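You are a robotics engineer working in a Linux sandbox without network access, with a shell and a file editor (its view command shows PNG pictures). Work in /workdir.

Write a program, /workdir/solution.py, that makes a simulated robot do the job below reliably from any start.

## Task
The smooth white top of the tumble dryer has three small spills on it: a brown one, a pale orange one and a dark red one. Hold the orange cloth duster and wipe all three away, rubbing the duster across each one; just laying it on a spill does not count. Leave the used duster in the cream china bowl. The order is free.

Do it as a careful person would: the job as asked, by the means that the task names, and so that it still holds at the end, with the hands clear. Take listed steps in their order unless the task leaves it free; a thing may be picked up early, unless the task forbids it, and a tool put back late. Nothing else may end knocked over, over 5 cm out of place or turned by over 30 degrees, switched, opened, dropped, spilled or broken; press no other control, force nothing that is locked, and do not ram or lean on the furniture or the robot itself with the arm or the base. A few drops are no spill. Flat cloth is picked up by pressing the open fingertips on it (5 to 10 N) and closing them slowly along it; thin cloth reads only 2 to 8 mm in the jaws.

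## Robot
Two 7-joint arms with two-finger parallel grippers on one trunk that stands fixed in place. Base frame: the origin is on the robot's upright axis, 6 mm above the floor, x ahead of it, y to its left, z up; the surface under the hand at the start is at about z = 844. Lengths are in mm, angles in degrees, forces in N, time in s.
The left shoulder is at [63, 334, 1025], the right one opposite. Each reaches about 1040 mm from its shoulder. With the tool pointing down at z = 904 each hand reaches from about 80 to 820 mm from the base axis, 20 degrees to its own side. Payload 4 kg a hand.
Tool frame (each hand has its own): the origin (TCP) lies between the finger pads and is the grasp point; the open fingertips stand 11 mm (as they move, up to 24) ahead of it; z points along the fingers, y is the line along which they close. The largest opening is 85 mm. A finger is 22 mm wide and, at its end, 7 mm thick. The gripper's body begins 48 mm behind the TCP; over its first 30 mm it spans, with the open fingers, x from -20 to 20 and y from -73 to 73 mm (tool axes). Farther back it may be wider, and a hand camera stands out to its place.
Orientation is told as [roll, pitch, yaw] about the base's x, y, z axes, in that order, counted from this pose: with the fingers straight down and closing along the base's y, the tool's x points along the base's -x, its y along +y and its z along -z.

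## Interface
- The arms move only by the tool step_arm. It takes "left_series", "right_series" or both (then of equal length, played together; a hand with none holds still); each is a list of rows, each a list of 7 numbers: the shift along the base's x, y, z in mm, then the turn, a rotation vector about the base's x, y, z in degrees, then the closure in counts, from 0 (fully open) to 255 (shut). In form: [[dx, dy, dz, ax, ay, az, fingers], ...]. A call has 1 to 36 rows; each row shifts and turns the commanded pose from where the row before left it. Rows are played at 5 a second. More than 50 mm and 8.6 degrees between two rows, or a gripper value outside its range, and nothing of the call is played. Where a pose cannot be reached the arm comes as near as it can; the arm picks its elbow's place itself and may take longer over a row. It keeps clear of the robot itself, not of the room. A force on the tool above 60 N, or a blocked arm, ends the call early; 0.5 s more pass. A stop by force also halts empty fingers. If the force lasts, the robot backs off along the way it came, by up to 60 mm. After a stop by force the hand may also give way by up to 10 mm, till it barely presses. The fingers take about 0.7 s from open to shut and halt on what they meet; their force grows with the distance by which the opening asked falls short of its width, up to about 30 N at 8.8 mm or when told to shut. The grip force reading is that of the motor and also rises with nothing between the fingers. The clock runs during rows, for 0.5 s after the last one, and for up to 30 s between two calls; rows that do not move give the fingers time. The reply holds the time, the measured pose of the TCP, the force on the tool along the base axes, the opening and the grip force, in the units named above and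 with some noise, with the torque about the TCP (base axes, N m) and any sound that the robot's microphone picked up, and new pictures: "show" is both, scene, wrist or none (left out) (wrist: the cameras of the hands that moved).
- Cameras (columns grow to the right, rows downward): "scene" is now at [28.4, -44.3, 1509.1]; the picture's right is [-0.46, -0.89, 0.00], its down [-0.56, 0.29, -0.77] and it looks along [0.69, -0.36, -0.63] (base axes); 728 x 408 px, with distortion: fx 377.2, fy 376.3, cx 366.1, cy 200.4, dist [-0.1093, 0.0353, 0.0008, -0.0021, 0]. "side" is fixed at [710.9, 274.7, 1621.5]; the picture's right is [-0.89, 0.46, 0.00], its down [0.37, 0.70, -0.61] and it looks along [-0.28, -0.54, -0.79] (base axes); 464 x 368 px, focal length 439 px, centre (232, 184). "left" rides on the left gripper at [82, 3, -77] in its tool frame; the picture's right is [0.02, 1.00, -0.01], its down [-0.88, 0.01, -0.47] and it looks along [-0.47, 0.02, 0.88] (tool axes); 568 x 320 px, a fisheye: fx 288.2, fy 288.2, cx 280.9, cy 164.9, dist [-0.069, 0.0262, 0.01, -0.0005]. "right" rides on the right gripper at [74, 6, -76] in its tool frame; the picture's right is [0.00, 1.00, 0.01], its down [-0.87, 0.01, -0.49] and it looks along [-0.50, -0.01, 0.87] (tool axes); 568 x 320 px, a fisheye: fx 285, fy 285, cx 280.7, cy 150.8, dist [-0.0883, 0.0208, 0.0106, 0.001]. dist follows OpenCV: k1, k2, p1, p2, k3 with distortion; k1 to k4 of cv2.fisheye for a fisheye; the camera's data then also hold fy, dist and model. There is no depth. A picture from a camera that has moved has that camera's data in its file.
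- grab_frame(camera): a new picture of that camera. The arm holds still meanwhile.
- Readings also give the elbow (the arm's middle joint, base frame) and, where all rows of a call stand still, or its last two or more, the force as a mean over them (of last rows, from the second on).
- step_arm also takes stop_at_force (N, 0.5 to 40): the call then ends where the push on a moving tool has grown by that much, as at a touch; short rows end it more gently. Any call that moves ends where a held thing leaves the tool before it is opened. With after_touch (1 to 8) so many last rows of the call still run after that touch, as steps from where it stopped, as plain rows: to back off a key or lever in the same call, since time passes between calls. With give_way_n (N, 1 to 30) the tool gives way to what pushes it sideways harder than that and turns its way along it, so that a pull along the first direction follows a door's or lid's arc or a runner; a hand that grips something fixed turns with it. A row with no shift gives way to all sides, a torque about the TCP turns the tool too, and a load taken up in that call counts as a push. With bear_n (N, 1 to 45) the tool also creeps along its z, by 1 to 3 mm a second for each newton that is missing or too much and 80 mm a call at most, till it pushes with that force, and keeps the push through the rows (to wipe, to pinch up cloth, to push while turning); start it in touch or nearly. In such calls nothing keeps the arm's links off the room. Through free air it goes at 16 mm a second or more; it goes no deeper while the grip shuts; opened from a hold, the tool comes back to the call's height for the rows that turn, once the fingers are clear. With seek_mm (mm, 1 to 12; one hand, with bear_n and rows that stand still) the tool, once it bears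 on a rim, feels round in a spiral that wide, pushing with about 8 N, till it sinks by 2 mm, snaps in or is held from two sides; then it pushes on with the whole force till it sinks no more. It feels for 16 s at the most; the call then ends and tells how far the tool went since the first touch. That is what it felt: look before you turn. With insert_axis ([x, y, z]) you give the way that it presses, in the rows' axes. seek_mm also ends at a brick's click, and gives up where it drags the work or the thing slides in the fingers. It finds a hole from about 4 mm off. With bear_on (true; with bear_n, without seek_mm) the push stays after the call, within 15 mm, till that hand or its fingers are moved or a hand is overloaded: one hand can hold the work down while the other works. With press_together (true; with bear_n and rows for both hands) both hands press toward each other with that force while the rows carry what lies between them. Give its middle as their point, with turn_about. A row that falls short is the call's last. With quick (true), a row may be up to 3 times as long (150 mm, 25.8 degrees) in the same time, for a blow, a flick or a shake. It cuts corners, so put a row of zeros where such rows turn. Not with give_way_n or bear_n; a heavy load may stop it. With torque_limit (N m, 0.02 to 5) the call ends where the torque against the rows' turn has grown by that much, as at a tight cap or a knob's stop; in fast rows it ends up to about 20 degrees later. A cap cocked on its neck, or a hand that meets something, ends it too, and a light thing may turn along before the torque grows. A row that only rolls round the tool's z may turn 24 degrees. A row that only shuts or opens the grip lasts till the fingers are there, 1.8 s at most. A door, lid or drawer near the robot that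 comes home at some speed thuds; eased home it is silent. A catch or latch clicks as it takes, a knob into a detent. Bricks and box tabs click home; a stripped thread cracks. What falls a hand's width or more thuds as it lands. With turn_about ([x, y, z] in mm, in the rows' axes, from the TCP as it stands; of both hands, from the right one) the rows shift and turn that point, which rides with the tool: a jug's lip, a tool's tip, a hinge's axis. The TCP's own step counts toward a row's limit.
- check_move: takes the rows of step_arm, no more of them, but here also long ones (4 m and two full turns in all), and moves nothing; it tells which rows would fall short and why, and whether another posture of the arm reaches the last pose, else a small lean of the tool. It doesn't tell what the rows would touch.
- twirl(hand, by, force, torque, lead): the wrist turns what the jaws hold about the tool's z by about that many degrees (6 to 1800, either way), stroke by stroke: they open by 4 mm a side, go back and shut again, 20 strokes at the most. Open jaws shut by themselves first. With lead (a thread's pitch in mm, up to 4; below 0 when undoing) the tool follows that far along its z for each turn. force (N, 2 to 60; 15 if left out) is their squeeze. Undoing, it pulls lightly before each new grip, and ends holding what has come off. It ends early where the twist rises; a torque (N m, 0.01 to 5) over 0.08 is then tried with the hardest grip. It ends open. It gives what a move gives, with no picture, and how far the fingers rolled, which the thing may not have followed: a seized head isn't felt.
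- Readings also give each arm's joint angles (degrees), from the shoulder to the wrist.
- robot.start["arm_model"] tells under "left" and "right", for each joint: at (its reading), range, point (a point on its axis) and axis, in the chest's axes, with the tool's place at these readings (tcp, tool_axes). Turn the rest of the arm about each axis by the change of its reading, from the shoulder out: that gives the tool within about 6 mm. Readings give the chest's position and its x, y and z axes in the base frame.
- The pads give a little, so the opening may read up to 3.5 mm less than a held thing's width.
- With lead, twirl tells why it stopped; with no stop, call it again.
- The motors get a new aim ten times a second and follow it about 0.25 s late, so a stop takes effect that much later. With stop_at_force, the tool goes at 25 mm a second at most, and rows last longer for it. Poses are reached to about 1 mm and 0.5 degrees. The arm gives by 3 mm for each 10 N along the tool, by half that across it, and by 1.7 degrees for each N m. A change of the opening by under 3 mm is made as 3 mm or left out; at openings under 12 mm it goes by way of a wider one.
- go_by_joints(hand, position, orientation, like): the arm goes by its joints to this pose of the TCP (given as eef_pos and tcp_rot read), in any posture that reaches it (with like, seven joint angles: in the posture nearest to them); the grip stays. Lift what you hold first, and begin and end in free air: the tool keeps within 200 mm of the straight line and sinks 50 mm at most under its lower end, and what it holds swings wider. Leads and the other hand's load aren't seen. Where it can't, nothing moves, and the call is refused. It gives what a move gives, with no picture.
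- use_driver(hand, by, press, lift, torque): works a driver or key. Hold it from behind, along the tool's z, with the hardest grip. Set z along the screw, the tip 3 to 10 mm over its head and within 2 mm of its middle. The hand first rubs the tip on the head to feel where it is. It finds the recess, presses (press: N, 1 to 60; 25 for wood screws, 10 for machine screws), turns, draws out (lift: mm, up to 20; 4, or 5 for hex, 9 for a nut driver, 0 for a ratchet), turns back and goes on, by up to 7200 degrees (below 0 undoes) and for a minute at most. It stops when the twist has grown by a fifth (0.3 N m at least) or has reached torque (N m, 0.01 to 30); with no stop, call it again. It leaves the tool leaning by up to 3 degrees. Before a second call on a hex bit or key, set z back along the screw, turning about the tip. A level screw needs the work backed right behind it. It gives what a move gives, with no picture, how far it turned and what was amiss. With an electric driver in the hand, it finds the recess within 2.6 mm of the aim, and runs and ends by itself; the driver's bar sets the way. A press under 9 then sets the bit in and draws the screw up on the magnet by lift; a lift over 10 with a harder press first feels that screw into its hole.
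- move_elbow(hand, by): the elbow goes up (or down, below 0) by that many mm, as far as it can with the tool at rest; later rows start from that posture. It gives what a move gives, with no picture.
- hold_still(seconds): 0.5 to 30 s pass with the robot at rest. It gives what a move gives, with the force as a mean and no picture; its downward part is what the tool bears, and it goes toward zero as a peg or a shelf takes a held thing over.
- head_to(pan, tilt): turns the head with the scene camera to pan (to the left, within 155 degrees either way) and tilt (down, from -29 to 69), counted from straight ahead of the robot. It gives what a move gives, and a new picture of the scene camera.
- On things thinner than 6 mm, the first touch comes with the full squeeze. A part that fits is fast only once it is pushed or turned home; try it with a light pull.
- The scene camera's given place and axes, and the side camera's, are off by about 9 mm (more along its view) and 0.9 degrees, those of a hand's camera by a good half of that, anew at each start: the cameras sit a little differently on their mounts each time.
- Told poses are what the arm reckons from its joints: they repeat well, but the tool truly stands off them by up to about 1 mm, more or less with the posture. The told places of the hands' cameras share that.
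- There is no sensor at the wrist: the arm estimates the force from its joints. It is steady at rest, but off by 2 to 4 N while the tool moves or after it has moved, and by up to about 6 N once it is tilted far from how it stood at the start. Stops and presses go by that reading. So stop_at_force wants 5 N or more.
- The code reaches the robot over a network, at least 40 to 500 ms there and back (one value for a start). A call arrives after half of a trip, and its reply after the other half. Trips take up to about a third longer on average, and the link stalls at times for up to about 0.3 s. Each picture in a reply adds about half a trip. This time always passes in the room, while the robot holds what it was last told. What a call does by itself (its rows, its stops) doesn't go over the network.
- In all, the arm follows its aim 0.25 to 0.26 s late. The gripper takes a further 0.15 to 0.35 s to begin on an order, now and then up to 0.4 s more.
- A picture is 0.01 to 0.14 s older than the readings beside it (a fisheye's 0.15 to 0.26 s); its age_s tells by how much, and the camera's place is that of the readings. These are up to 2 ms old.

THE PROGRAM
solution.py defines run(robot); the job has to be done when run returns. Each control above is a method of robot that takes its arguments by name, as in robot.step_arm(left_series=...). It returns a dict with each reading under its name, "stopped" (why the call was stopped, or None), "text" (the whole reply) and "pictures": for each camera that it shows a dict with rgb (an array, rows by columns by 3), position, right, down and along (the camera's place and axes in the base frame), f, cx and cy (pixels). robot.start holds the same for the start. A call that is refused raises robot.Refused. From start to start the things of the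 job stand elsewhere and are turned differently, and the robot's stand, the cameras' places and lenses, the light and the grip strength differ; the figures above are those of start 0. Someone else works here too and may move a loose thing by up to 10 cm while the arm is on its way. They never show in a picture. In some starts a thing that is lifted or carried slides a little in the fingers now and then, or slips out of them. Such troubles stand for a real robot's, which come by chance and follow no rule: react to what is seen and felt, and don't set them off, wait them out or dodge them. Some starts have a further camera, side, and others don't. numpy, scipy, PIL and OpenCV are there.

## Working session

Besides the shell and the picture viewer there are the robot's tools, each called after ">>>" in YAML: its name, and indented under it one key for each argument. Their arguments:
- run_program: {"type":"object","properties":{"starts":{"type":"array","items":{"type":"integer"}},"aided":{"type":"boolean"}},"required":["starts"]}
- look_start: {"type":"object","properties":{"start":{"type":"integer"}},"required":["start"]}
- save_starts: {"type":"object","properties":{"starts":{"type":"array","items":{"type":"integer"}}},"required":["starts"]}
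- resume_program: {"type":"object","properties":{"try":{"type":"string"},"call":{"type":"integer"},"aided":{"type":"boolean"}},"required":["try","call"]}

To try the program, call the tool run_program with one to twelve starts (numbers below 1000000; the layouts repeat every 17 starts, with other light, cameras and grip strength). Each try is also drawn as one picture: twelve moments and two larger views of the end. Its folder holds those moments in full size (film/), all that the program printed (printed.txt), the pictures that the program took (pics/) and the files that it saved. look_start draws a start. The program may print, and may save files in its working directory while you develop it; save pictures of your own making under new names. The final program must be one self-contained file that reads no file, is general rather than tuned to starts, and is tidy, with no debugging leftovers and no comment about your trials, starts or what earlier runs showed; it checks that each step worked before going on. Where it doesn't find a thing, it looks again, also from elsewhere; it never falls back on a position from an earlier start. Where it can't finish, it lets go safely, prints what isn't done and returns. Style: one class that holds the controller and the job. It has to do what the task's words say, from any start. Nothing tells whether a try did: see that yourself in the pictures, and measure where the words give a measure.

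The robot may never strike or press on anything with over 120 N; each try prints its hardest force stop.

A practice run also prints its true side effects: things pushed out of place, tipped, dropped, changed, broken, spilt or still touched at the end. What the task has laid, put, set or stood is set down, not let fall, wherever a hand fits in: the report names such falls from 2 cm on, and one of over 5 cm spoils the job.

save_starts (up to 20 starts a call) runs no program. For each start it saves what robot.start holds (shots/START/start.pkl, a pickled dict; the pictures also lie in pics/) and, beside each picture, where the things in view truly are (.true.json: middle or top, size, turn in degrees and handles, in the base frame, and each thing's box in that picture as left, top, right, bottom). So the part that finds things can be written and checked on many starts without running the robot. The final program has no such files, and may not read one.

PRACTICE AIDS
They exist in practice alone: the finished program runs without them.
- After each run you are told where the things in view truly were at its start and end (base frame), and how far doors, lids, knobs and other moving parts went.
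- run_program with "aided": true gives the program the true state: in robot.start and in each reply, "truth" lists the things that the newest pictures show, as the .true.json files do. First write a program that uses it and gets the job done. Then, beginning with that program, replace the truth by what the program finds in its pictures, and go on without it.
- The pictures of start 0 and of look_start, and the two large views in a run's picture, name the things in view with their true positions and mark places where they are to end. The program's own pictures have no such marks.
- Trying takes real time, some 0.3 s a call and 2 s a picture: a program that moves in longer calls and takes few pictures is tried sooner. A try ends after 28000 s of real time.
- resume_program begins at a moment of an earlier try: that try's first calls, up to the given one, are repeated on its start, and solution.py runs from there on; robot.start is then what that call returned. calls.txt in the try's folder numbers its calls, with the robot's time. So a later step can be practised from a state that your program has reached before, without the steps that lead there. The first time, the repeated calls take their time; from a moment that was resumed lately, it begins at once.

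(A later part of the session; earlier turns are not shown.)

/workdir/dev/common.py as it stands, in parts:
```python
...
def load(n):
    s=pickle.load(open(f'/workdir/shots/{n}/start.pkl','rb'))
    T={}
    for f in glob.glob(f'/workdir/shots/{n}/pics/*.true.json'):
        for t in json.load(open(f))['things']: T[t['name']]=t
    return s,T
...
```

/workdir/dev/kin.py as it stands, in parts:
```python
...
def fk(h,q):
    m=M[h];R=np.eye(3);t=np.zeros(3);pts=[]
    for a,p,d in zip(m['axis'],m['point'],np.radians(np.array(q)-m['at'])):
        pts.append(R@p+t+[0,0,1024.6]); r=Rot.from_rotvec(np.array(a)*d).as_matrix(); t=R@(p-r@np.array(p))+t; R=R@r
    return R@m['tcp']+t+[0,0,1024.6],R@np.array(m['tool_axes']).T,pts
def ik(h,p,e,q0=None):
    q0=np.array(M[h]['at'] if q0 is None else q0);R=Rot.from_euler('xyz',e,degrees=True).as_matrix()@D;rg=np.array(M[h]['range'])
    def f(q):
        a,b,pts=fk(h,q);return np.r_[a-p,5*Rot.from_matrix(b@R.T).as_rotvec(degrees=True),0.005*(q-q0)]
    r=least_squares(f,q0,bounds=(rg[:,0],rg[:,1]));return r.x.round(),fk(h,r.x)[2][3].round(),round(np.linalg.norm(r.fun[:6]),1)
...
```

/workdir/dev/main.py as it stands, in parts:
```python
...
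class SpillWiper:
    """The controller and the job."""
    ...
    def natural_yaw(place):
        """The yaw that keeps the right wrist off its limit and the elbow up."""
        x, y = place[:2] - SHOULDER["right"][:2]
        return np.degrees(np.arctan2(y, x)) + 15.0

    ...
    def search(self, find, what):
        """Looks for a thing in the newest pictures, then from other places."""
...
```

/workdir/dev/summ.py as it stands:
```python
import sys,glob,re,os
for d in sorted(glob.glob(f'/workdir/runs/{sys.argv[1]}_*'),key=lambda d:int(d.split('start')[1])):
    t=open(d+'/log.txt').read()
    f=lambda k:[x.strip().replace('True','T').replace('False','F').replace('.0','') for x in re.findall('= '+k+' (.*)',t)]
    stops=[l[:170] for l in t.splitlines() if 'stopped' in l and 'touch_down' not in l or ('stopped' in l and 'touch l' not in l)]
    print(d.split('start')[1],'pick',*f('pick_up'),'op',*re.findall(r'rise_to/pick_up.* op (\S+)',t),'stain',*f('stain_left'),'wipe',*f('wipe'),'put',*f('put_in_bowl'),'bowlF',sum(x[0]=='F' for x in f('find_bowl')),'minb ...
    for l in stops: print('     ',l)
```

```bash
cd /workdir; python3 dev/summ.py 008; ls runs/008_start14 runs/008_start14/film; cut -c1-170 runs/008_start555556/log.txt | sed -n '1,60p' | grep -v "find_bowl"
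```

```text
14 pick T op 2.9 stain 0 0 0 wipe T put T bowlF 0 minbowl 58.0 
15 pick T op 2.7 stain 0 0 0 wipe T put T bowlF 0 minbowl 52.0 
16 pick T op 2.0 stain 0 0 0 wipe T put T bowlF 0 minbowl 58.0 
      95 reach/put_in_bowl tips [653, -159, 23] [0, 0, 32] F [-1, -2, 3] op 2.0 el [348, -177, 1291] stopped in row 20 (right hand): touch li
1003 pick T op 2.0 stain 0 0 0 wipe T put T bowlF 0 minbowl 58.0 
20517 pick T op 2.2 stain 0 0 0 wipe T put T bowlF 0 minbowl 59.0 
45678 pick T op 2.8 stain 0 0 0 wipe T put T bowlF 0 minbowl 57.0 
      37 pinch/pick_up tips [594, -544, 3] [0, -1, -7] F [0, 0, 2] op 78.0 el [355, -390, 1319] stopped in row 5 (right hand): the held thing left the tool; the commanded pose 
300301 pick T op 1.9 stain 0 0 0 wipe T put T bowlF 0 minbowl 53.0 
      13 reach/aim_at_duster tips [534, -476, 180] [-1, -1, 4] F [0, 0, 0] op 85.1 el [222, -427, 1401] stopped in row 10 (right hand): the arm was blocked (upper arm on someth
      18 reach/aim_at_duster tips [578, -548, 126] [-1, -1, -4] F [-1, -1, -1] op 85.1 el [282, -449, 1362] stopped in row 2 (right hand): the arm was blocked (upper arm on som
555556 pick F T op 1.9 4.1 stain 0 0 0 wipe T put T bowlF 0 minbowl 55.0 
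      45 rise_to/pick_up tips [564, -556, 17] [0, 0, -9] F [0, 1, 0] op 1.9 el [322, -409, 1345] stopped in row 5 (right hand): the held thing left the tool; the commanded pose
      151 reach/put_in_bowl tips [729, -175, 18] [0, -3, 29] F [0, 0, 0] op 4.1 el [400, -213, 1243] stopped in row 20 (right hand): touch li
777781 pick T op 2.9 stain 0 0 0 wipe T put T bowlF 0 minbowl 56.0 
912345 pick T op 4.5 stain 0 0 0 wipe T put T bowlF 0 minbowl 57.0 
runs/008_start14:
calls.txt
film
film.png
log.txt
look01.pkl
look02.pkl
look03.pkl
look04.pkl
look05.pkl
look06.pkl
look07.pkl
look08.pkl
look09.pkl
look10.pkl
pics
printed.txt
solution.py

runs/008_start14/film:
00_0s.png
01_7s.png
02_14s.png
03_29s.png
04_46s.png
05_55s.png
06_65s.png
07_75s.png
08_85s.png
09_103s.png
10_113s.png
11_114s.png
0   = find_spills True top 844 brown [ 437. -160.] r28 pale orange [ 399. -331.] r30 dark red [ 562. -340.] r29 shifts [-1. 10.  0.] [-4.  2.  0.]
4 survey tips [355, -480, 312] [-5, -18, -45] F [0, 0, 0] op 85.2 el [217, 399, 1409] 
8 overlook/survey tips [456, -327, 269] [0, 0, 16] F [-1, 0, 1] op 85.2 el [142, -330, 1437] 
8 look 1
8   = find_spills True top 844 brown [ 436. -161.] r29 pale orange [ 398. -332.] r30 dark red [ 561. -340.] r28 shifts [2. 9. 0.] [-7. -2.  0.]
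8   = find_duster True [ 560. -554.] area 34248 clutter [([797.0, -434.0], 6220)]
8   = plan_pinch [ 564. -556.] -9 85.0
14 reach/aim_at_duster tips [564, -557, 120] [0, 0, -9] F [-1, 0, 0] op 85.2 el [298, -407, 1363] 
14 look 2
14   = find_duster True [ 560. -551.] area 35280 clutter [([802.0, -422.0], 4772)]
14   = plan_pinch [ 564. -556.] -9 85.0
18 reach/aim_at_duster tips [564, -555, 121] [0, 0, -8] F [-1, -1, -1] op 85.2 el [298, -407, 1363] 
22 reach/aim_at_duster tips [564, -556, 39] [0, 0, -8] F [-1, 0, 1] op 85.2 el [322, -413, 1344] 
22 look 3
22   = find_duster True [ 562. -553.] area 35452 clutter [([802.0, -422.0], 4808)]
28 touch_down/pick_up tips [564, -555, 17] [0, 0, -8] F [-1, 1, 0] op 85.2 el [330, -414, 1336] stopped in row 11 (right hand): touch li
30 touch_down/pick_up tips [565, -556, 16] [0, 0, -8] F [-1, 1, 7] op 85.7 el [330, -414, 1337] 
43 pinch/pick_up tips [565, -557, 1] [0, 0, -9] F [-1, -1, 7] op 7.2 el [325, -411, 1341] 
45 rise_to/pick_up tips [564, -556, 17] [0, 0, -9] F [0, 1, 0] op 1.9 el [322, -409, 1345] stopped in row 5 (right hand): the held thing left the tool; the commanded pose
45   = pick_up False
47 let_go tips [564, -556, 21] [0, 0, -9] F [-1, 1, -1] op 48.0 el [322, -409, 1345] 
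49 rise_to/let_go tips [564, -556, 76] [0, 0, -9] F [0, 0, 0] op 48.0 el [306, -403, 1358] 
51 let_go tips [564, -556, 85] [0, 0, -9] F [0, 0, 0] op 85.2 el [306, -403, 1358] 
53 rise_to/let_go tips [564, -556, 120] [0, 0, -9] F [0, 1, 0] op 85.2 el [299, -401, 1364] 
56 reach/overlook tips [455, -327, 139] [0, 0, 16] F [0, -1, 0] op 85.2 el [160, -321, 1433] 
58 overlook tips [456, -327, 270] [0, 0, 16] F [0, -1, 0] op 85.2 el [142, -323, 1437] 
58 look 4
58   = find_duster True [ 555. -535.] area 23480 clutter [([781.0, -425.0], 5808)]
58   = plan_pinch [ 560. -536.] -7 85.0
64 reach/aim_at_duster tips [560, -537, 119] [0, 0, -8] F [-1, 0, 1] op 85.2 el [292, -390, 1371] 
64 look 5
64   = find_duster True [ 555. -534.] area 23860 clutter [([786.0, -414.0], 4508)]
64   = plan_pinch [ 560. -536.] -7 85.0
67 reach/aim_at_duster tips [560, -535, 120] [0, 0, -7] F [0, -1, 0] op 85.2 el [291, -388, 1372] 
71 reach/aim_at_duster tips [559, -537, 40] [0, 0, -7] F [0, 1, 0] op 85.2 el [312, -397, 1355] 
71 look 6
71   = find_duster True [ 556. -534.] area 23992 clutter [([786.0, -415.0], 4568)]
78 touch_down/pick_up tips [560, -537, 1] [0, 0, -7] F [0, 0, 2] op 85.2 el [327, -401, 1342] stopped in row 15 (right hand): touch li
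79 touch_down/pick_up tips [560, -537, 1] [0, 0, -7] F [-1, 0, 7] op 85.2 el [327, -401, 1343] 
92 pinch/pick_up tips [561, -537, 2] [0, 0, -7] F [0, 0, 7] op 4.1 el [322, -398, 1347] 
93 rise_to/pick_up tips [560, -536, 23] [0, 0, -7] F [0, 0, 1] op 4.1 el [316, -395, 1353] 
93   = pick_up True
96 touch_down/wipe tips [560, -536, 2] [0, 0, -7] F [-1, 1, 1] op 4.1 el [324, -397, 1346] stopped in row 10 (right hand): touch li
98 touch_down/wipe tips [560, -537, 1] [0, 0, -7] F [-2, 1, 8] op 4.1 el [323, -397, 1347] 
105 rub/wipe tips [581, -518, 2] [0, 0, 8] F [0, 4, 8] op 4.1 el [336, -383, 1338] 
105 look 7
105   = stain_left 0.0
105   = find_duster True [ 574. -523.] area 11868 clutter [([786.0, -415.0], 4532)]
116 rub/wipe tips [509, -480, 1] [0, 0, 8] F [-4, 4, 8] op 4.1 el [292, -345, 1376] 
116 look 8
116   = stain_left 0.0
116   = find_duster True [ 486. -479.] area 10860 clutter [([786.0, -415.0], 4520)]
```

```bash
cd /workdir; cut -c1-260 runs/008_start300301/log.txt | sed -n '1,32p' | grep -v "find_bowl"; head -c 1800 runs/008_start300301/calls.txt
```

```text
0   = find_spills True top 844 brown [ 439. -168.] r29 pale orange [ 403. -333.] r31 dark red [ 568. -343.] r29 shifts [ 6. 14.  0.] [ -3. -12.   0.]
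3 survey tips [250, -386, 201] [-5, -18, -45] F [0, -1, 0] op 85.1 el [222, 393, 1408] 
7 overlook/survey tips [460, -332, 268] [0, 0, 16] F [-1, -1, 1] op 85.1 el [154, -396, 1430] 
7 look 1
7   = find_spills True top 844 brown [ 437. -165.] r29 pale orange [ 400. -334.] r31 dark red [ 564. -344.] r29 shifts [ 6. 15.  0.] [ -6. -11.   0.]
7   = find_duster True [ 560. -557.] area 34376 clutter [([798.0, -438.0], 6912)]
7   = plan_pinch [ 572. -568.] -4 85.0
13 reach/aim_at_duster tips [534, -476, 180] [-1, -1, 4] F [0, 0, 0] op 85.1 el [222, -427, 1401] stopped in row 10 (right hand): the arm was blocked (upper arm on something outside); the commanded pose is now the measured one
13 look 2
13   = find_duster True [ 559. -554.] area 35584 clutter [([799.0, -417.0], 3560)]
13   = plan_pinch [ 576. -552.] -4 85.0
16 reach/aim_at_duster tips [577, -548, 128] [0, -1, -4] F [0, 0, 1] op 85.1 el [278, -465, 1358] 
18 reach/aim_at_duster tips [578, -548, 126] [-1, -1, -4] F [-1, -1, -1] op 85.1 el [282, -449, 1362] stopped in row 2 (right hand): the arm was blocked (upper arm on something outside); the commanded pose is now the measured one
18 look 3
18   = find_duster True [ 561. -553.] area 34196 clutter [([801.0, -419.0], 4172)]
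18   = plan_pinch [ 572. -556.] -4 85.0
21 reach/aim_at_duster tips [572, -556, 120] [0, 0, -3] F [1, -1, 0] op 85.1 el [283, -456, 1359] 
25 reach/aim_at_duster tips [572, -556, 40] [0, 0, -4] F [0, -2, 1] op 85.1 el [305, -462, 1340] 
25 look 4
25   = find_duster True [ 564. -554.] area 35284 clutter [([802.0, -425.0], 5164)]
29 touch_down/pick_up tips [572, -557, 16] [0, 0, -4] F [-1, 0, 3] op 85.1 el [312, -468, 1332] stopped in row 11 (right hand): touch li
31 touch_down/pick_up tips [572, -556, 16] [0, 0, -4] F [-2, 1, 8] op 85.6 el [312, -469, 1332] 
38 pinch/pick_up tips [573, -555, 1] [0, 0, -4] F [0, -1, 6] op 1.9 el [307, -466, 1337] 
40 rise_to/pick_up tips [572, -556, 21] [0, 0, -4] F [1, 0, -1] op 1.9 el [302, -462, 1342] 
40   = pick_up True
42 touch_down/wipe tips [572, -556, 1] [0, 0, -4] F [1, 0, 2] op 1.9 el [309, -464, 1336] stopped in row 9 (right hand): touch lin
44 touch_down/wipe tips [573, -556, 1] [0, 0, -4] F [-1, 0, 9] op 1.9 el [309, -464, 1337] 
51 rub/wipe tips [590, -519, 1] [0, 0, 7] F [-2, 2, 9] op 1.9 el [325, -426, 1337] 
1 3.2 s step_arm
2 4.3 s head_to
3 7.2 s step_arm
4 7.3 s grab_frame
5 7.5 s grab_frame
6 7.6 s grab_frame
7 12.8 s step_arm
8 12.9 s grab_frame
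9 13.0 s grab_frame
10 13.2 s grab_frame
11 16.4 s step_arm
12 18.1 s step_arm
13 18.2 s grab_frame
14 18.4 s grab_frame
15 18.5 s grab_frame
16 20.8 s step_arm
17 24.6 s step_arm
18 24.8 s grab_frame
19 24.9 s grab_frame
20 25.1 s grab_frame
21 29.2 s step_arm
22 30.8 s step_arm
23 38.1 s step_arm
24 39.7 s step_arm
25 42.1 s step_arm
26 43.8 s step_arm
27 51.0 s step_arm
28 51.1 s grab_frame
29 51.3 s grab_frame
30 51.5 s grab_frame
31 61.0 s step_arm
32 61.1 s grab_frame
33 61.3 s grab_frame
34 61.5 s grab_frame
35 71.3 s step_arm
36 71.4 s grab_frame
37 71.5 s grab_frame
38 71.7 s grab_frame
39 76.7 s step_arm
40 81.1 s step_arm
41 81.2 s grab_frame
42 81.4 s grab_frame
43 81.5 s grab_frame
44 85.0 s step_arm
45 85.2 s grab_frame
46 85.3 s grab_frame
47 85.5 s grab_frame
48 91.9 s step_arm
49 94.1 s step_arm
50 96.3 s step_arm
51 98.4 s step_arm
52 100.0 s step_arm
53 100.1 s grab_frame
54 100.3 s grab_frame
55 100.4 s grab_frame
56 105.5 s step_arm
57 107.5 s step_arm
58 107.6 s grab_frame
59 107.8 s grab_frame
60 107.9 s grab_frame
```

View /workdir/runs/008_start300301/film.png

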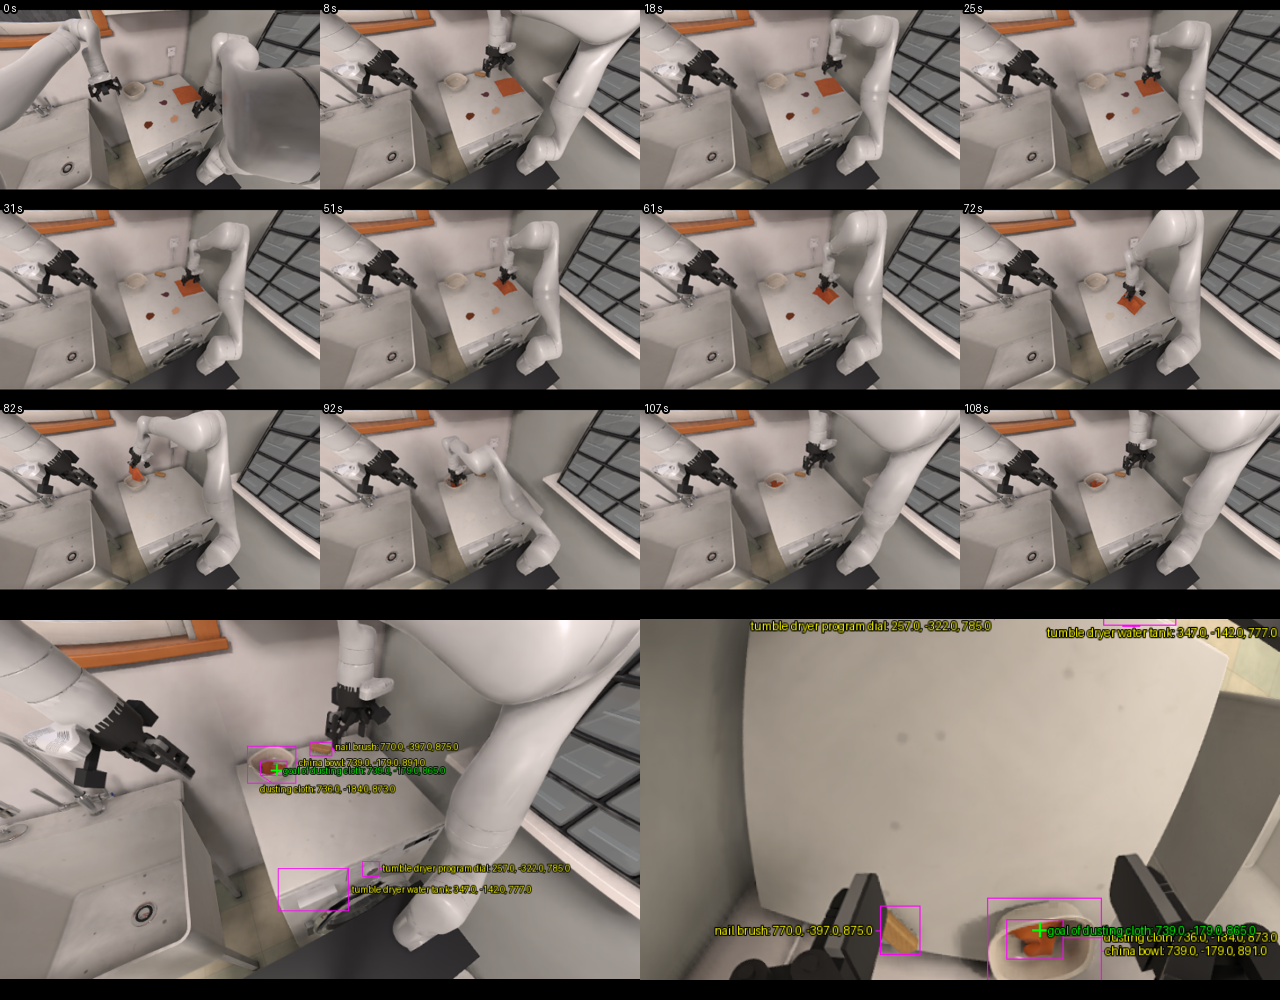

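```bash
cd /workdir/dev; cat kin.py; sed -n 1,44p common.py | cut -c1-170; python3 - <<'E'
from common import *
import json
for n in (0,13):
    T={t['name']:t for f in glob.glob(f'/workdir/shots/{n}/pics/*.true.json') for t in (lambda j: j if isinstance(j,list) else j.get('things',j))(json.load(open(f)))}
    for k in T:
        if k.startswith('bottom left') or k.startswith('top left'): print(n,T[k])
for n in range(34):
    s=pickle.load(open(f'/workdir/shots/{n}/start.pkl','rb'))
    I=lambda v:np.round(v).astype(int).tolist()
    print(n,I(s['right_eef_pos']),I(s['right_elbow']),I(s['right_joint angles']),'L',I(s['left_eef_pos']),I(s['left_elbow']))
E
```

```text
from common import *
from scipy.spatial.transform import Rotation as Rot
from scipy.optimize import least_squares
s,T=load(0); M=s['arm_model']; D=np.diag([-1.,1,-1])
def fk(h,q):
    m=M[h];R=np.eye(3);t=np.zeros(3);pts=[]
    for a,p,d in zip(m['axis'],m['point'],np.radians(np.array(q)-m['at'])):
        pts.append(R@p+t+[0,0,1024.6]); r=Rot.from_rotvec(np.array(a)*d).as_matrix(); t=R@(p-r@np.array(p))+t; R=R@r
    return R@m['tcp']+t+[0,0,1024.6],R@np.array(m['tool_axes']).T,pts
def ik(h,p,e,q0=None):
    q0=np.array(M[h]['at'] if q0 is None else q0);R=Rot.from_euler('xyz',e,degrees=True).as_matrix()@D;rg=np.array(M[h]['range'])
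    def f(q):
        a,b,pts=fk(h,q);return np.r_[a-p,5*Rot.from_matrix(b@R.T).as_rotvec(degrees=True),0.005*(q-q0)]
    r=least_squares(f,q0,bounds=(rg[:,0],rg[:,1]));return r.x.round(),fk(h,r.x)[2][3].round(),round(np.linalg.norm(r.fun[:6]),1)
if __name__=='__main__':
    L=s['pictures']['left']; fingers=(L['rgb'].max(2)<75); fingers[:200]=0
    dist=cv2.distanceTransform(np.pad(~fingers,1).astype('u1'),cv2.DIST_L2,3)[1:-1,1:-1]
    K=np.array([[340,-40,844],[340,-570,844],[760,-570,844],[850,-330,920],[850,30,920],[540,30,920],[744,-60,1030]])
    for p in ([450,110,1230],[500,110,1230],[500,90,1270]):
      for yaw in (-15,-30,-45,-60):
        best=[]
        for r in range(-50,11,5):
          for pt in range(-40,16,5):
            R=Rot.from_euler('xyz',[r,pt,yaw],degrees=True).as_matrix()
            c=dict(L,position=p+R@(L['position']-s['left_eef_pos']),**{k:R@L[k] for k in('right','down','along')})
            u,v=project(c,K); out=np.maximum.reduce([-u,u-567,-v,v-319])
            m=np.where(out>0,-out,dist[np.clip(v,0,319).astype(int),np.clip(u,0,567).astype(int)]);best.append((round(float(m.min())),r,pt))
        b=max(best);print(p,yaw,b,*ik('left',p,[b[1],b[2],yaw]))
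    for tip,pt in (([744,-60,1024],33),([744,-60,860],12),([766,-51,856],16),([621,-77,1024],33),([621,-77,860],0),([432,-100,844],0),([517,-591,844],0)):
        yaw=np.degrees(np.arctan2(tip[1]+335,tip[0]-60))+15;z=Rot.from_euler('xyz',[0,-pt,yaw],degrees=True).apply([0,0,-1])
        print(tip,pt,round(yaw),*ik('right',tip-24*z,[0,-pt,yaw]))
import pickle, json, glob, numpy as np, cv2, os
def load(n):
    s=pickle.load(open(f'/workdir/shots/{n}/start.pkl','rb'))
    T={}
    for f in glob.glob(f'/workdir/shots/{n}/pics/*.true.json'):
        for t in json.load(open(f))['things']: T[t['name']]=t
    return s,T
def sheet(ims,cols,path,labels=None):
    h=max(i.shape[0] for i in ims); w=max(i.shape[1] for i in ims)
    rows=(len(ims)+cols-1)//cols
    o=np.zeros((rows*h,cols*w,3),np.uint8)
    for k,i in enumerate(ims):
        r,c=divmod(k,cols); i=np.ascontiguousarray(i).copy()
        if labels: cv2.putText(i,str(labels[k]),(4,18),0,0.6,(0,255,0),2)
        o[r*h:r*h+i.shape[0],c*w:c*w+i.shape[1]]=i
    cv2.imwrite(path,o[...,::-1])
def project(p,P):
    P=np.asarray(P,float); d=P-np.asarray(p['position'])
    x=d@np.asarray(p['right']);y=d@np.asarray(p['down']);z=d@np.asarray(p['along'])
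    k=p.get('dist'); m=p.get('model')
    if m=='fisheye':
        r=np.hypot(x,y)+1e-9; t=np.arctan2(r,z); t2=t*t
        s=t*(1+t2*(k[0]+t2*(k[1]+t2*(k[2]+t2*k[3]))))/r; u=x*s;v=y*s; ok=t<1.25
    else:
        ok=z>1; z=np.maximum(z,1);u=x/z;v=y/z
        if k is not None:
            r2=u*u+v*v; ok&=r2<2.5; s=1+r2*(k[0]+r2*(k[1]+r2*k[4]))
            u,v=u*s+2*k[2]*u*v+k[3]*(r2+2*u*u), v*s+k[2]*(r2+2*v*v)+2*k[3]*u*v
    U=p['cx']+p['f']*u;V=p['cy']+p.get('fy',p['f'])*v
    return np.where(ok,U,-1e4),np.where(ok,V,-1e4)
def ray(p,uv):
    uv=np.asarray(uv,np.float64).reshape(-1,1,2);K=np.array([[p['f'],0,p['cx']],[0,p.get('fy',p['f']),p['cy']],[0,0,1.]])
    if p.get('model')=='fisheye': n=cv2.fisheye.undistortPoints(uv,K,np.array(p['dist'],float))
    else: n=cv2.undistortPoints(uv,K,np.array(p.get('dist',[0,0,0,0,0]),float))
    n=n.reshape(-1,2); d=n[:,:1]*np.array(p['right'])+n[:,1:]*np.array(p['down'])+np.array(p['along'])
    return d/np.linalg.norm(d,axis=1,keepdims=True)
def onz(p,uv,z):
    d=ray(p,uv);o=np.array(p['position']); return o+d*((z-o[2])/d[:,2:])
def ortho(p,z,res=2,x=(1000,150),y=(150,-800)):
    X,Y=np.meshgrid(np.arange(x[0],x[1],-res),np.arange(y[0],y[1],-res),indexing='ij')
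    u,v=project(p,np.stack([X,Y,np.full(X.shape,z)],-1))
    return cv2.remap(p['rgb'],u.astype('f4'),v.astype('f4'),cv2.INTER_LINEAR)
def loadpic(f):
    p=json.load(open(f[:-4]+'.json')); p['rgb']=cv2.imread(f)[...,::-1].copy(); return p
0 {'name': 'bottom left hardware drawers hardware drawer', 'centre': [198.0, -569.0, 1173.0], 'handles': [[196.0, -486.0, 1188.0]], 'moves': 'slides', 'axis': [-0.02, 1.0, 0.0], 'now': 0.0, 'shut_open': [0.0, 125.0]}
0 {'name': 'top left hardware drawers hardware drawer', 'centre': [198.0, -569.0, 1392.0], 'handles': [[196.0, -486.0, 1407.0]], 'moves': 'slides', 'axis': [-0.02, 1.0, 0.0], 'now': 0.0, 'shut_open': [0.0, 125.0]}
13 {'name': 'bottom left hardware drawers hardware drawer', 'centre': [176.0, -589.0, 1187.0], 'handles': [[179.0, -506.0, 1202.0]], 'moves': 'slides', 'axis': [0.04, 1.0, 0.0], 'now': 0.0, 'shut_open': [0.0, 125.0]}
0 [433, -539, 1052] [192, -347, 1424] [-5, 18, 34, 86, -10, 79, -140] L [459, 10, 1155] [228, 210, 1392]
1 [355, -520, 1110] [96, -343, 1444] [-11, 5, 25, 90, -2, 85, -144] L [543, -32, 1096] [302, 152, 1319]
2 [366, -509, 1147] [103, -337, 1443] [-1, 5, 34, 83, -3, 92, -146] L [452, -88, 1061] [243, 147, 1357]
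3 [379, -499, 1152] [110, -337, 1443] [0, 6, 32, 81, -3, 94, -148] L [457, -49, 1152] [247, 163, 1363]
4 [446, -480, 1097] [192, -295, 1423] [18, 18, 56, 82, -15, 87, -143] L [460, -7, 1155] [234, 197, 1384]
5 [361, -492, 1159] [86, -340, 1445] [-10, 4, 21, 82, -1, 94, -150] L [458, -35, 1141] [240, 179, 1374]
6 [356, -453, 1086] [68, -337, 1445] [-11, 1, 12, 98, 0, 81, -157] L [544, -6, 1083] [304, 191, 1338]
7 [389, -491, 1135] [118, -332, 1442] [4, 7, 36, 83, -4, 91, -148] L [460, -17, 1157] [235, 185, 1379]
8 [417, -468, 1096] [160, -289, 1432] [27, 14, 63, 88, -12, 85, -144] L [459, -32, 1144] [239, 179, 1374]
9 [386, -382, 1141] [118, -220, 1427] [68, 16, 101, 89, -16, 94, -148] L [460, 0, 1170] [237, 200, 1383]
10 [411, -473, 1154] [151, -299, 1435] [24, 12, 61, 78, -11, 96, -145] L [459, -27, 1149] [241, 184, 1376]
11 [438, -464, 1156] [176, -294, 1428] [21, 16, 58, 74, -14, 97, -146] L [541, 54, 1065] [299, 255, 1363]
12 [416, -469, 1115] [156, -292, 1433] [26, 13, 62, 85, -12, 89, -144] L [457, -50, 1154] [242, 156, 1362]
13 [392, -454, 1072] [121, -304, 1440] [30, 8, 60, 96, -7, 79, -150] L [371, -68, 1136] [169, 170, 1398]
14 [405, -477, 1095] [138, -316, 1438] [16, 10, 48, 89, -8, 84, -148] L [543, -19, 1107] [308, 170, 1325]
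15 [424, -514, 1091] [175, -323, 1430] [7, 15, 46, 84, -11, 85, -141] L [541, -51, 1080] [307, 145, 1310]
16 [431, -586, 1080] [206, -367, 1418] [-12, 20, 34, 78, -12, 85, -134] L [456, -62, 1149] [277, 173, 1349]
17 [459, -427, 1076] [208, -239, 1408] [35, 24, 73, 87, -23, 86, -142] L [459, 15, 1155] [231, 219, 1393]
18 [381, -499, 1124] [112, -334, 1442] [2, 7, 35, 86, -4, 88, -148] L [458, -39, 1153] [241, 168, 1368]
19 [428, -457, 1101] [168, -281, 1429] [28, 16, 64, 86, -14, 87, -145] L [458, -47, 1153] [245, 162, 1363]
20 [524, -550, 1042] [286, -348, 1379] [-3, 32, 42, 70, -21, 85, -139] L [460, 10, 1152] [224, 206, 1392]
21 [442, -609, 1062] [222, -388, 1409] [-18, 24, 30, 76, -12, 83, -134] L [460, -7, 1164] [233, 193, 1383]
22 [458, -597, 1055] [232, -382, 1405] [-15, 25, 31, 76, -13, 83, -135] L [455, -64, 1080] [293, 203, 1351]
23 [388, -493, 1137] [117, -333, 1442] [4, 7, 36, 83, -4, 91, -148] L [458, -44, 1163] [249, 163, 1362]
24 [268, -374, 1118] [22, -178, 1415] [-78, -21, -40, 104, -14, 92, -140] L [460, -8, 1148] [226, 190, 1385]
25 [401, -485, 1105] [135, -319, 1439] [14, 10, 46, 88, -7, 86, -147] L [541, -52, 1067] [297, 137, 1313]
26 [394, -455, 1105] [125, -294, 1439] [36, 9, 68, 91, -9, 86, -148] L [459, 3, 1162] [242, 213, 1386]
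27 [439, -448, 1125] [175, -277, 1426] [29, 17, 64, 81, -15, 92, -146] L [459, -26, 1154] [245, 186, 1374]
28 [443, -444, 1120] [178, -273, 1425] [30, 17, 65, 81, -16, 91, -146] L [543, -5, 1067] [308, 200, 1339]
29 [420, -507, 1064] [176, -316, 1429] [10, 16, 49, 90, -12, 80, -141] L [540, -54, 1073] [313, 151, 1309]
30 [456, -593, 1057] [231, -377, 1406] [-13, 24, 33, 76, -13, 83, -135] L [542, -45, 1070] [304, 151, 1317]
31 [377, -572, 1085] [141, -367, 1436] [-21, 12, 21, 86, -4, 82, -138] L [459, -10, 1170] [242, 193, 1379]
32 [416, -472, 1104] [155, -297, 1433] [24, 13, 59, 86, -11, 87, -145] L [456, -56, 1149] [244, 154, 1360]
33 [418, -466, 1149] [158, -293, 1433] [26, 14, 62, 78, -12, 95, -145] L [453, -85, 1038] [266, 169, 1355]
```

```bash
cd /workdir/dev; cat > t_elbow.py <<'E'
from common import *
import re,sys
H={}
for n in range(17):
    s,T=load(n); H[n]=T['bottom left hardware drawers hardware drawer']['handles'][0]
S=np.array([63,-334.])
def inward(t,e):
    u=(t[:2]-S)/np.linalg.norm(t[:2]-S); d=e[:2]-S; return u[0]*d[1]-u[1]*d[0]
for d in sorted(glob.glob(f'/workdir/runs/{sys.argv[1]}_*')):
    n=int(d.split('start')[1]); rows=[]
    for l in open(d+'/log.txt'):
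        m=re.search(r'^\d+ (\S+) tips (\[.*?\]).* el (\[.*?\])',l)
        if m and m[1]!='survey': rows.append((m[1],np.array(eval(m[2])),np.array(eval(m[3]))))
    g=lambda k:next(round(inward(t,e)) for w,t,e in rows if k in w)
    ymin=min(e[1] for w,t,e in rows)
    print(n,n%17,'handle',H[n%17][:2],'inward ov/duster/bowl',g('overlook'),g('pinch'),g('put_in_bowl'),'last',round(inward(*rows[-1][1:])),'ymin',ymin,'margin',ymin-H[n%17][1])
E
python3 t_elbow.py '00[568]'
```

```text
Traceback (most recent call last):
  File "/workdir/dev/t_elbow.py", line 5, in <module>
    s,T=load(n); H[n]=T['bottom left hardware drawers hardware drawer']['handles'][0]
                      ~^^^^^^^^^^^^^^^^^^^^^^^^^^^^^^^^^^^^^^^^^^^^^^^^
KeyError: 'bottom left hardware drawers hardware drawer'
```

>>> save_starts:
  starts: [300301,100,101,102,103,104,105,106,107,108,109,110,111,112,113,114,115,116,117,118]

```text
shots/300301: start.pkl, pics/000_scene.true.json, pics/000_right.true.json, pics/000_left.true.json, pics/000_side.true.json
shots/100: start.pkl, pics/000_scene.true.json, pics/000_right.true.json, pics/000_left.true.json, pics/000_side.true.json
shots/101: start.pkl, pics/000_scene.true.json, pics/000_right.true.json, pics/000_left.true.json, pics/000_side.true.json
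shots/102: start.pkl, pics/000_scene.true.json, pics/000_right.true.json, pics/000_left.true.json, pics/000_side.true.json
shots/103: start.pkl, pics/000_scene.true.json, pics/000_right.true.json, pics/000_left.true.json, pics/000_side.true.json
shots/104: start.pkl, pics/000_scene.true.json, pics/000_right.true.json, pics/000_left.true.json, pics/000_side.true.json
shots/105: start.pkl, pics/000_scene.true.json, pics/000_right.true.json, pics/000_left.true.json, pics/000_side.true.json
shots/106: start.pkl, pics/000_scene.true.json, pics/000_right.true.json, pics/000_left.true.json, pics/000_side.true.json
shots/107: start.pkl, pics/000_scene.true.json, pics/000_right.true.json, pics/000_left.true.json, pics/000_side.true.json
shots/108: start.pkl, pics/000_scene.true.json, pics/000_right.true.json, pics/000_left.true.json, pics/000_side.true.json
shots/109: start.pkl, pics/000_scene.true.json, pics/000_right.true.json, pics/000_left.true.json, pics/000_side.true.json
shots/110: start.pkl, pics/000_scene.true.json, pics/000_right.true.json, pics/000_left.true.json, pics/000_side.true.json
shots/111: start.pkl, pics/000_scene.true.json, pics/000_right.true.json, pics/000_left.true.json, pics/000_side.true.json
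shots/112: start.pkl, pics/000_scene.true.json, pics/000_right.true.json, pics/000_left.true.json, pics/000_side.true.json
shots/113: start.pkl, pics/000_scene.true.json, pics/000_right.true.json, pics/000_left.true.json, pics/000_side.true.json
shots/114: start.pkl, pics/000_scene.true.json, pics/000_right.true.json, pics/000_left.true.json, pics/000_side.true.json
shots/115: start.pkl, pics/000_scene.true.json, pics/000_right.true.json, pics/000_left.true.json, pics/000_side.true.json
shots/116: start.pkl, pics/000_scene.true.json, pics/000_right.true.json, pics/000_left.true.json, pics/000_side.true.json
shots/117: start.pkl, pics/000_scene.true.json, pics/000_right.true.json, pics/000_left.true.json, pics/000_side.true.json
shots/118: start.pkl, pics/000_scene.true.json, pics/000_right.true.json, pics/000_left.true.json, pics/000_side.true.json
```

```bash
cd /workdir/dev; python3 - <<'E'
t=open('t_elbow.py').read()
t=t.replace("""for n in range(17):
    s,T=load(n); H[n]=T['bottom left hardware drawers hardware drawer']['handles'][0]""","""for n in map(int,os.listdir('/workdir/shots')):
    s,T=load(n)
    for k in T:
        if ' left hardware' in k: H[n%17]=T[k]['handles'][0]""")
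open('t_elbow.py','w').write(t)
E
python3 t_elbow.py '00[568]'; python3 - <<'E'
from common import *
for n in [300301,*range(100,119)]:
    s=pickle.load(open(f'/workdir/shots/{n}/start.pkl','rb'))
    I=lambda v:np.round(v).astype(int).tolist()
    if s['right_eef_pos'][0]<360 or s['right_eef_pos'][0]>470 or s['right_eef_pos'][1]>-420 or s['left_eef_pos'][0]<440: print(n,I(s['right_eef_pos']),I(s['right_elbow']),I(s['right_joint angles']),'L',I(s['left_eef_pos']),I(s['left_elbow']))
print(s['arm_model']['right']['range'])
E
```

```text
300301 [250, -386, 1056] [25, -171, 1413] [-80, -22, -39, 116, -14, 82, -135] L [543, -11, 1077] [305, 189, 1337]
100 [429, -532, 1127] [184, -334, 1427] [2, 17, 44, 76, -11, 92, -140] L [375, -36, 1094] [174, 207, 1411]
101 [314, -443, 1162] [32, -308, 1444] [-47, -4, -20, 89, -2, 95, -153] L [543, -18, 1094] [309, 178, 1328]
102 [485, -575, 1054] [253, -365, 1397] [-8, 27, 37, 74, -16, 84, -137] L [374, -41, 1056] [177, 200, 1408]
103 [370, -506, 1145] [105, -337, 1443] [0, 6, 34, 83, -3, 92, -146] L [374, -42, 1095] [175, 201, 1409]
104 [473, -585, 1044] [248, -370, 1399] [-10, 27, 36, 76, -15, 82, -135] L [456, -58, 1153] [247, 153, 1357]
108 [396, -417, 1108] [113, -282, 1440] [51, 9, 77, 92, -8, 86, -153] L [456, -60, 1124] [243, 160, 1364]
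109 [423, -396, 1091] [143, -255, 1430] [47, 15, 74, 91, -14, 85, -152] L [543, 24, 1100] [309, 225, 1347]
110 [414, -471, 1097] [157, -292, 1433] [27, 14, 62, 88, -12, 85, -144] L [376, -25, 1057] [156, 196, 1412]
113 [303, -346, 1071] [98, -107, 1380] [-102, -32, -55, 109, -26, 91, -129] L [376, -4, 1058] [154, 213, 1418]
115 [434, -452, 1145] [170, -283, 1428] [28, 16, 64, 78, -14, 95, -146] L [369, -71, 1138] [201, 190, 1396]
[[-175.0, 175.0], [-126.0, 126.0], [-175.0, 175.0], [2.0, 145.0], [-175.0, 175.0], [-117.0, 117.0], [-175.0, 175.0]]Traceback (most recent call last):
  File "/workdir/dev/t_elbow.py", line 18, in <module>
    print(n,n%17,'handle',H[n%17][:2],'inward ov/duster/bowl',g('overlook'),g('pinch'),g('put_in_bowl'),'last',round(inward(*rows[-1][1:])),'ymin',ymin,'margin',ymin-H[n%17][1])
                                                                            ~^^^^^^^^^
  File "/workdir/dev/t_elbow.py", line 16, in <lambda>
    g=lambda k:next(round(inward(t,e)) for w,t,e in rows if k in w)
               ~~~~^^^^^^^^^^^^^^^^^^^^^^^^^^^^^^^^^^^^^^^^^^^^^^^^
StopIteration
```

```bash
cd /workdir/dev; sed -i "s/g('pinch')/g('pick_up')/" t_elbow.py; python3 t_elbow.py '00[568]'
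```

```text
1 1 handle [205.0, -537.0] inward ov/duster/bowl 8 44 -2 last 33 ymin -386 margin 151.0
11 11 handle [218.0, -454.0] inward ov/duster/bowl 60 125 11 last 71 ymin -317 margin 137.0
8 8 handle [145.0, -526.0] inward ov/duster/bowl 64 143 -56 last 83 ymin -387 margin 139.0
10 10 handle [215.0, -486.0] inward ov/duster/bowl 72 126 94 last 81 ymin -312 margin 174.0
12 12 handle [180.0, -468.0] inward ov/duster/bowl 58 134 60 last 70 ymin -298 margin 170.0
13 13 handle [179.0, -506.0] inward ov/duster/bowl 63 125 65 last 74 ymin -339 margin 167.0
2 2 handle [149.0, -474.0] inward ov/duster/bowl 12 67 59 last 30 ymin -365 margin 109.0
3 3 handle [168.0, -466.0] inward ov/duster/bowl 13 65 45 last 35 ymin -360 margin 106.0
4 4 handle [152.0, -556.0] inward ov/duster/bowl 42 126 102 last 56 ymin -363 margin 193.0
5 5 handle [253.0, -567.0] inward ov/duster/bowl 22 41 48 last 56 ymin -445 margin 122.0
6 6 handle [145.0, -509.0] inward ov/duster/bowl 2 33 52 last 37 ymin -441 margin 68.0
7 7 handle [222.0, -491.0] inward ov/duster/bowl 29 71 42 last 53 ymin -356 margin 135.0
9 9 handle [226.0, -498.0] inward ov/duster/bowl 138 163 73 last 91 ymin -302 margin 196.0
1003 0 handle [196.0, -486.0] inward ov/duster/bowl 68 134 60 last 77 ymin -307 margin 179.0
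14 14 handle [198.0, -533.0] inward ov/duster/bowl 53 105 55 last 71 ymin -368 margin 165.0
15 15 handle [142.0, -528.0] inward ov/duster/bowl 30 104 61 last 50 ymin -380 margin 148.0
16 16 handle [213.0, -523.0] inward ov/duster/bowl 28 69 69 last 53 ymin -376 margin 147.0
20517 15 handle [142.0, -528.0] inward ov/duster/bowl 8 51 41 last 31 ymin -415 margin 113.0
300301 13 handle [179.0, -506.0] inward ov/duster/bowl -62 -23 19 last 20 ymin -469 margin 37.0
45678 16 handle [213.0, -523.0] inward ov/duster/bowl 20 55 62 last 48 ymin -391 margin 132.0
555556 13 handle [179.0, -506.0] inward ov/duster/bowl 3 35 39 last 37 ymin -414 margin 92.0
777781 14 handle [198.0, -533.0] inward ov/duster/bowl 18 53 39 last 50 ymin -410 margin 123.0
912345 6 handle [145.0, -509.0] inward ov/duster/bowl 10 56 53 last 34 ymin -395 margin 114.0
```

```bash
cd /workdir/dev; cat > t_tuck.py <<'E'
from kin import *
import main,re
S=np.array([63,-334.])
def inward(t,e):
    u=(t[:2]-S)/np.linalg.norm(t[:2]-S); d=e[:2]-S; return u[0]*d[1]-u[1]*d[0]
P={}
for d in sorted(glob.glob('/workdir/runs/00[568]_*')):
    m=re.search(r'overlook/survey tips (\[.*?\])',open(d+'/log.txt').read()); P[int(d.split('start')[1])%17]=np.array([*eval(m[1])[:2],1124.])
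like=[55,17,53,82,-14,88,-155]
for _ in range(2):
    q,e,r=ik('right',np.array([460,-290,1124.]),[0,0,21],like); print(q,e,r,inward(np.array([460,-290]),e)); like=q
print([(k,P[k][:2].tolist(),round(inward(P[k],ik('right',P[k],[0,0,main.SpillWiper.natural_yaw(P[k])],like)[1]))) for k in sorted(P)])
out=[]
for n in sorted(map(int,os.listdir('/workdir/shots'))):
    s=pickle.load(open(f'/workdir/shots/{n}/start.pkl','rb')); p=P[n%17]
    q1=ik('right',p,[0,0,main.SpillWiper.natural_yaw(p)],like)[0]; q0=np.array(s['right_joint angles'])
    F=[fk('right',q) for q in np.linspace(q0,q1,21)]; T=np.array([f[0] for f in F]); E=np.array([f[2][3] for f in F])
    out.append((round(np.linalg.norm(T-np.linspace(T[0],T[-1],21),axis=1).max()),n,'tool ymin',round(T[:,1].min()-T[0,1]),'elbow ymin',round(E[:,1].min()),round(E[0,1])))
for o in sorted(out)[-6:]: print(o)
print(sorted((o[5]-o[6],o[5],o[1]) for o in out)[:6])
E
python3 t_tuck.py
```

```text
[  47.   16.   57.   80.  -13.   91. -150.] [ 148. -249. 1428.] 0.0 75.11938642123356
[  47.   16.   57.   80.  -13.   91. -150.] [ 148. -248. 1428.] 0.0 76.1133006491699
[(0, [460.0, -292.0], 76), (1, [451.0, -326.0], 73), (2, [429.0, -305.0], 55), (3, [440.0, -284.0], 63), (4, [422.0, -377.0], 58), (5, [535.0, -395.0], 98), (6, [435.0, -352.0], 65), (7, [481.0, -291.0], 85), (8, [440.0, -366.0], 71), (9, [484.0, -301.0], 87), (10, [480.0, -288.0], 85), (11, [463.0, -239.0], 76), (12, [447.0, -287.0], 68), (13, [456.0, -327.0], 76), (14, [477.0, -352.0], 88), (15, [430.0, -369.0], 63), (16, [476.0, -330.0], 86)]
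(30, 101, 'tool ymin', 0, 'elbow ymin', -343, -308)
(32, 104, 'tool ymin', 0, 'elbow ymin', -370, -370)
(33, 20, 'tool ymin', 0, 'elbow ymin', -348, -348)
(51, 300301, 'tool ymin', -12, 'elbow ymin', -336, -171)
(65, 24, 'tool ymin', -16, 'elbow ymin', -338, -178)
(100, 113, 'tool ymin', -1, 'elbow ymin', -336, -108)
[(-228, -336, 113), (-165, -336, 300301), (-160, -338, 24), (-35, -343, 101), (-19, -239, 9), (-8, -247, 17)]
```

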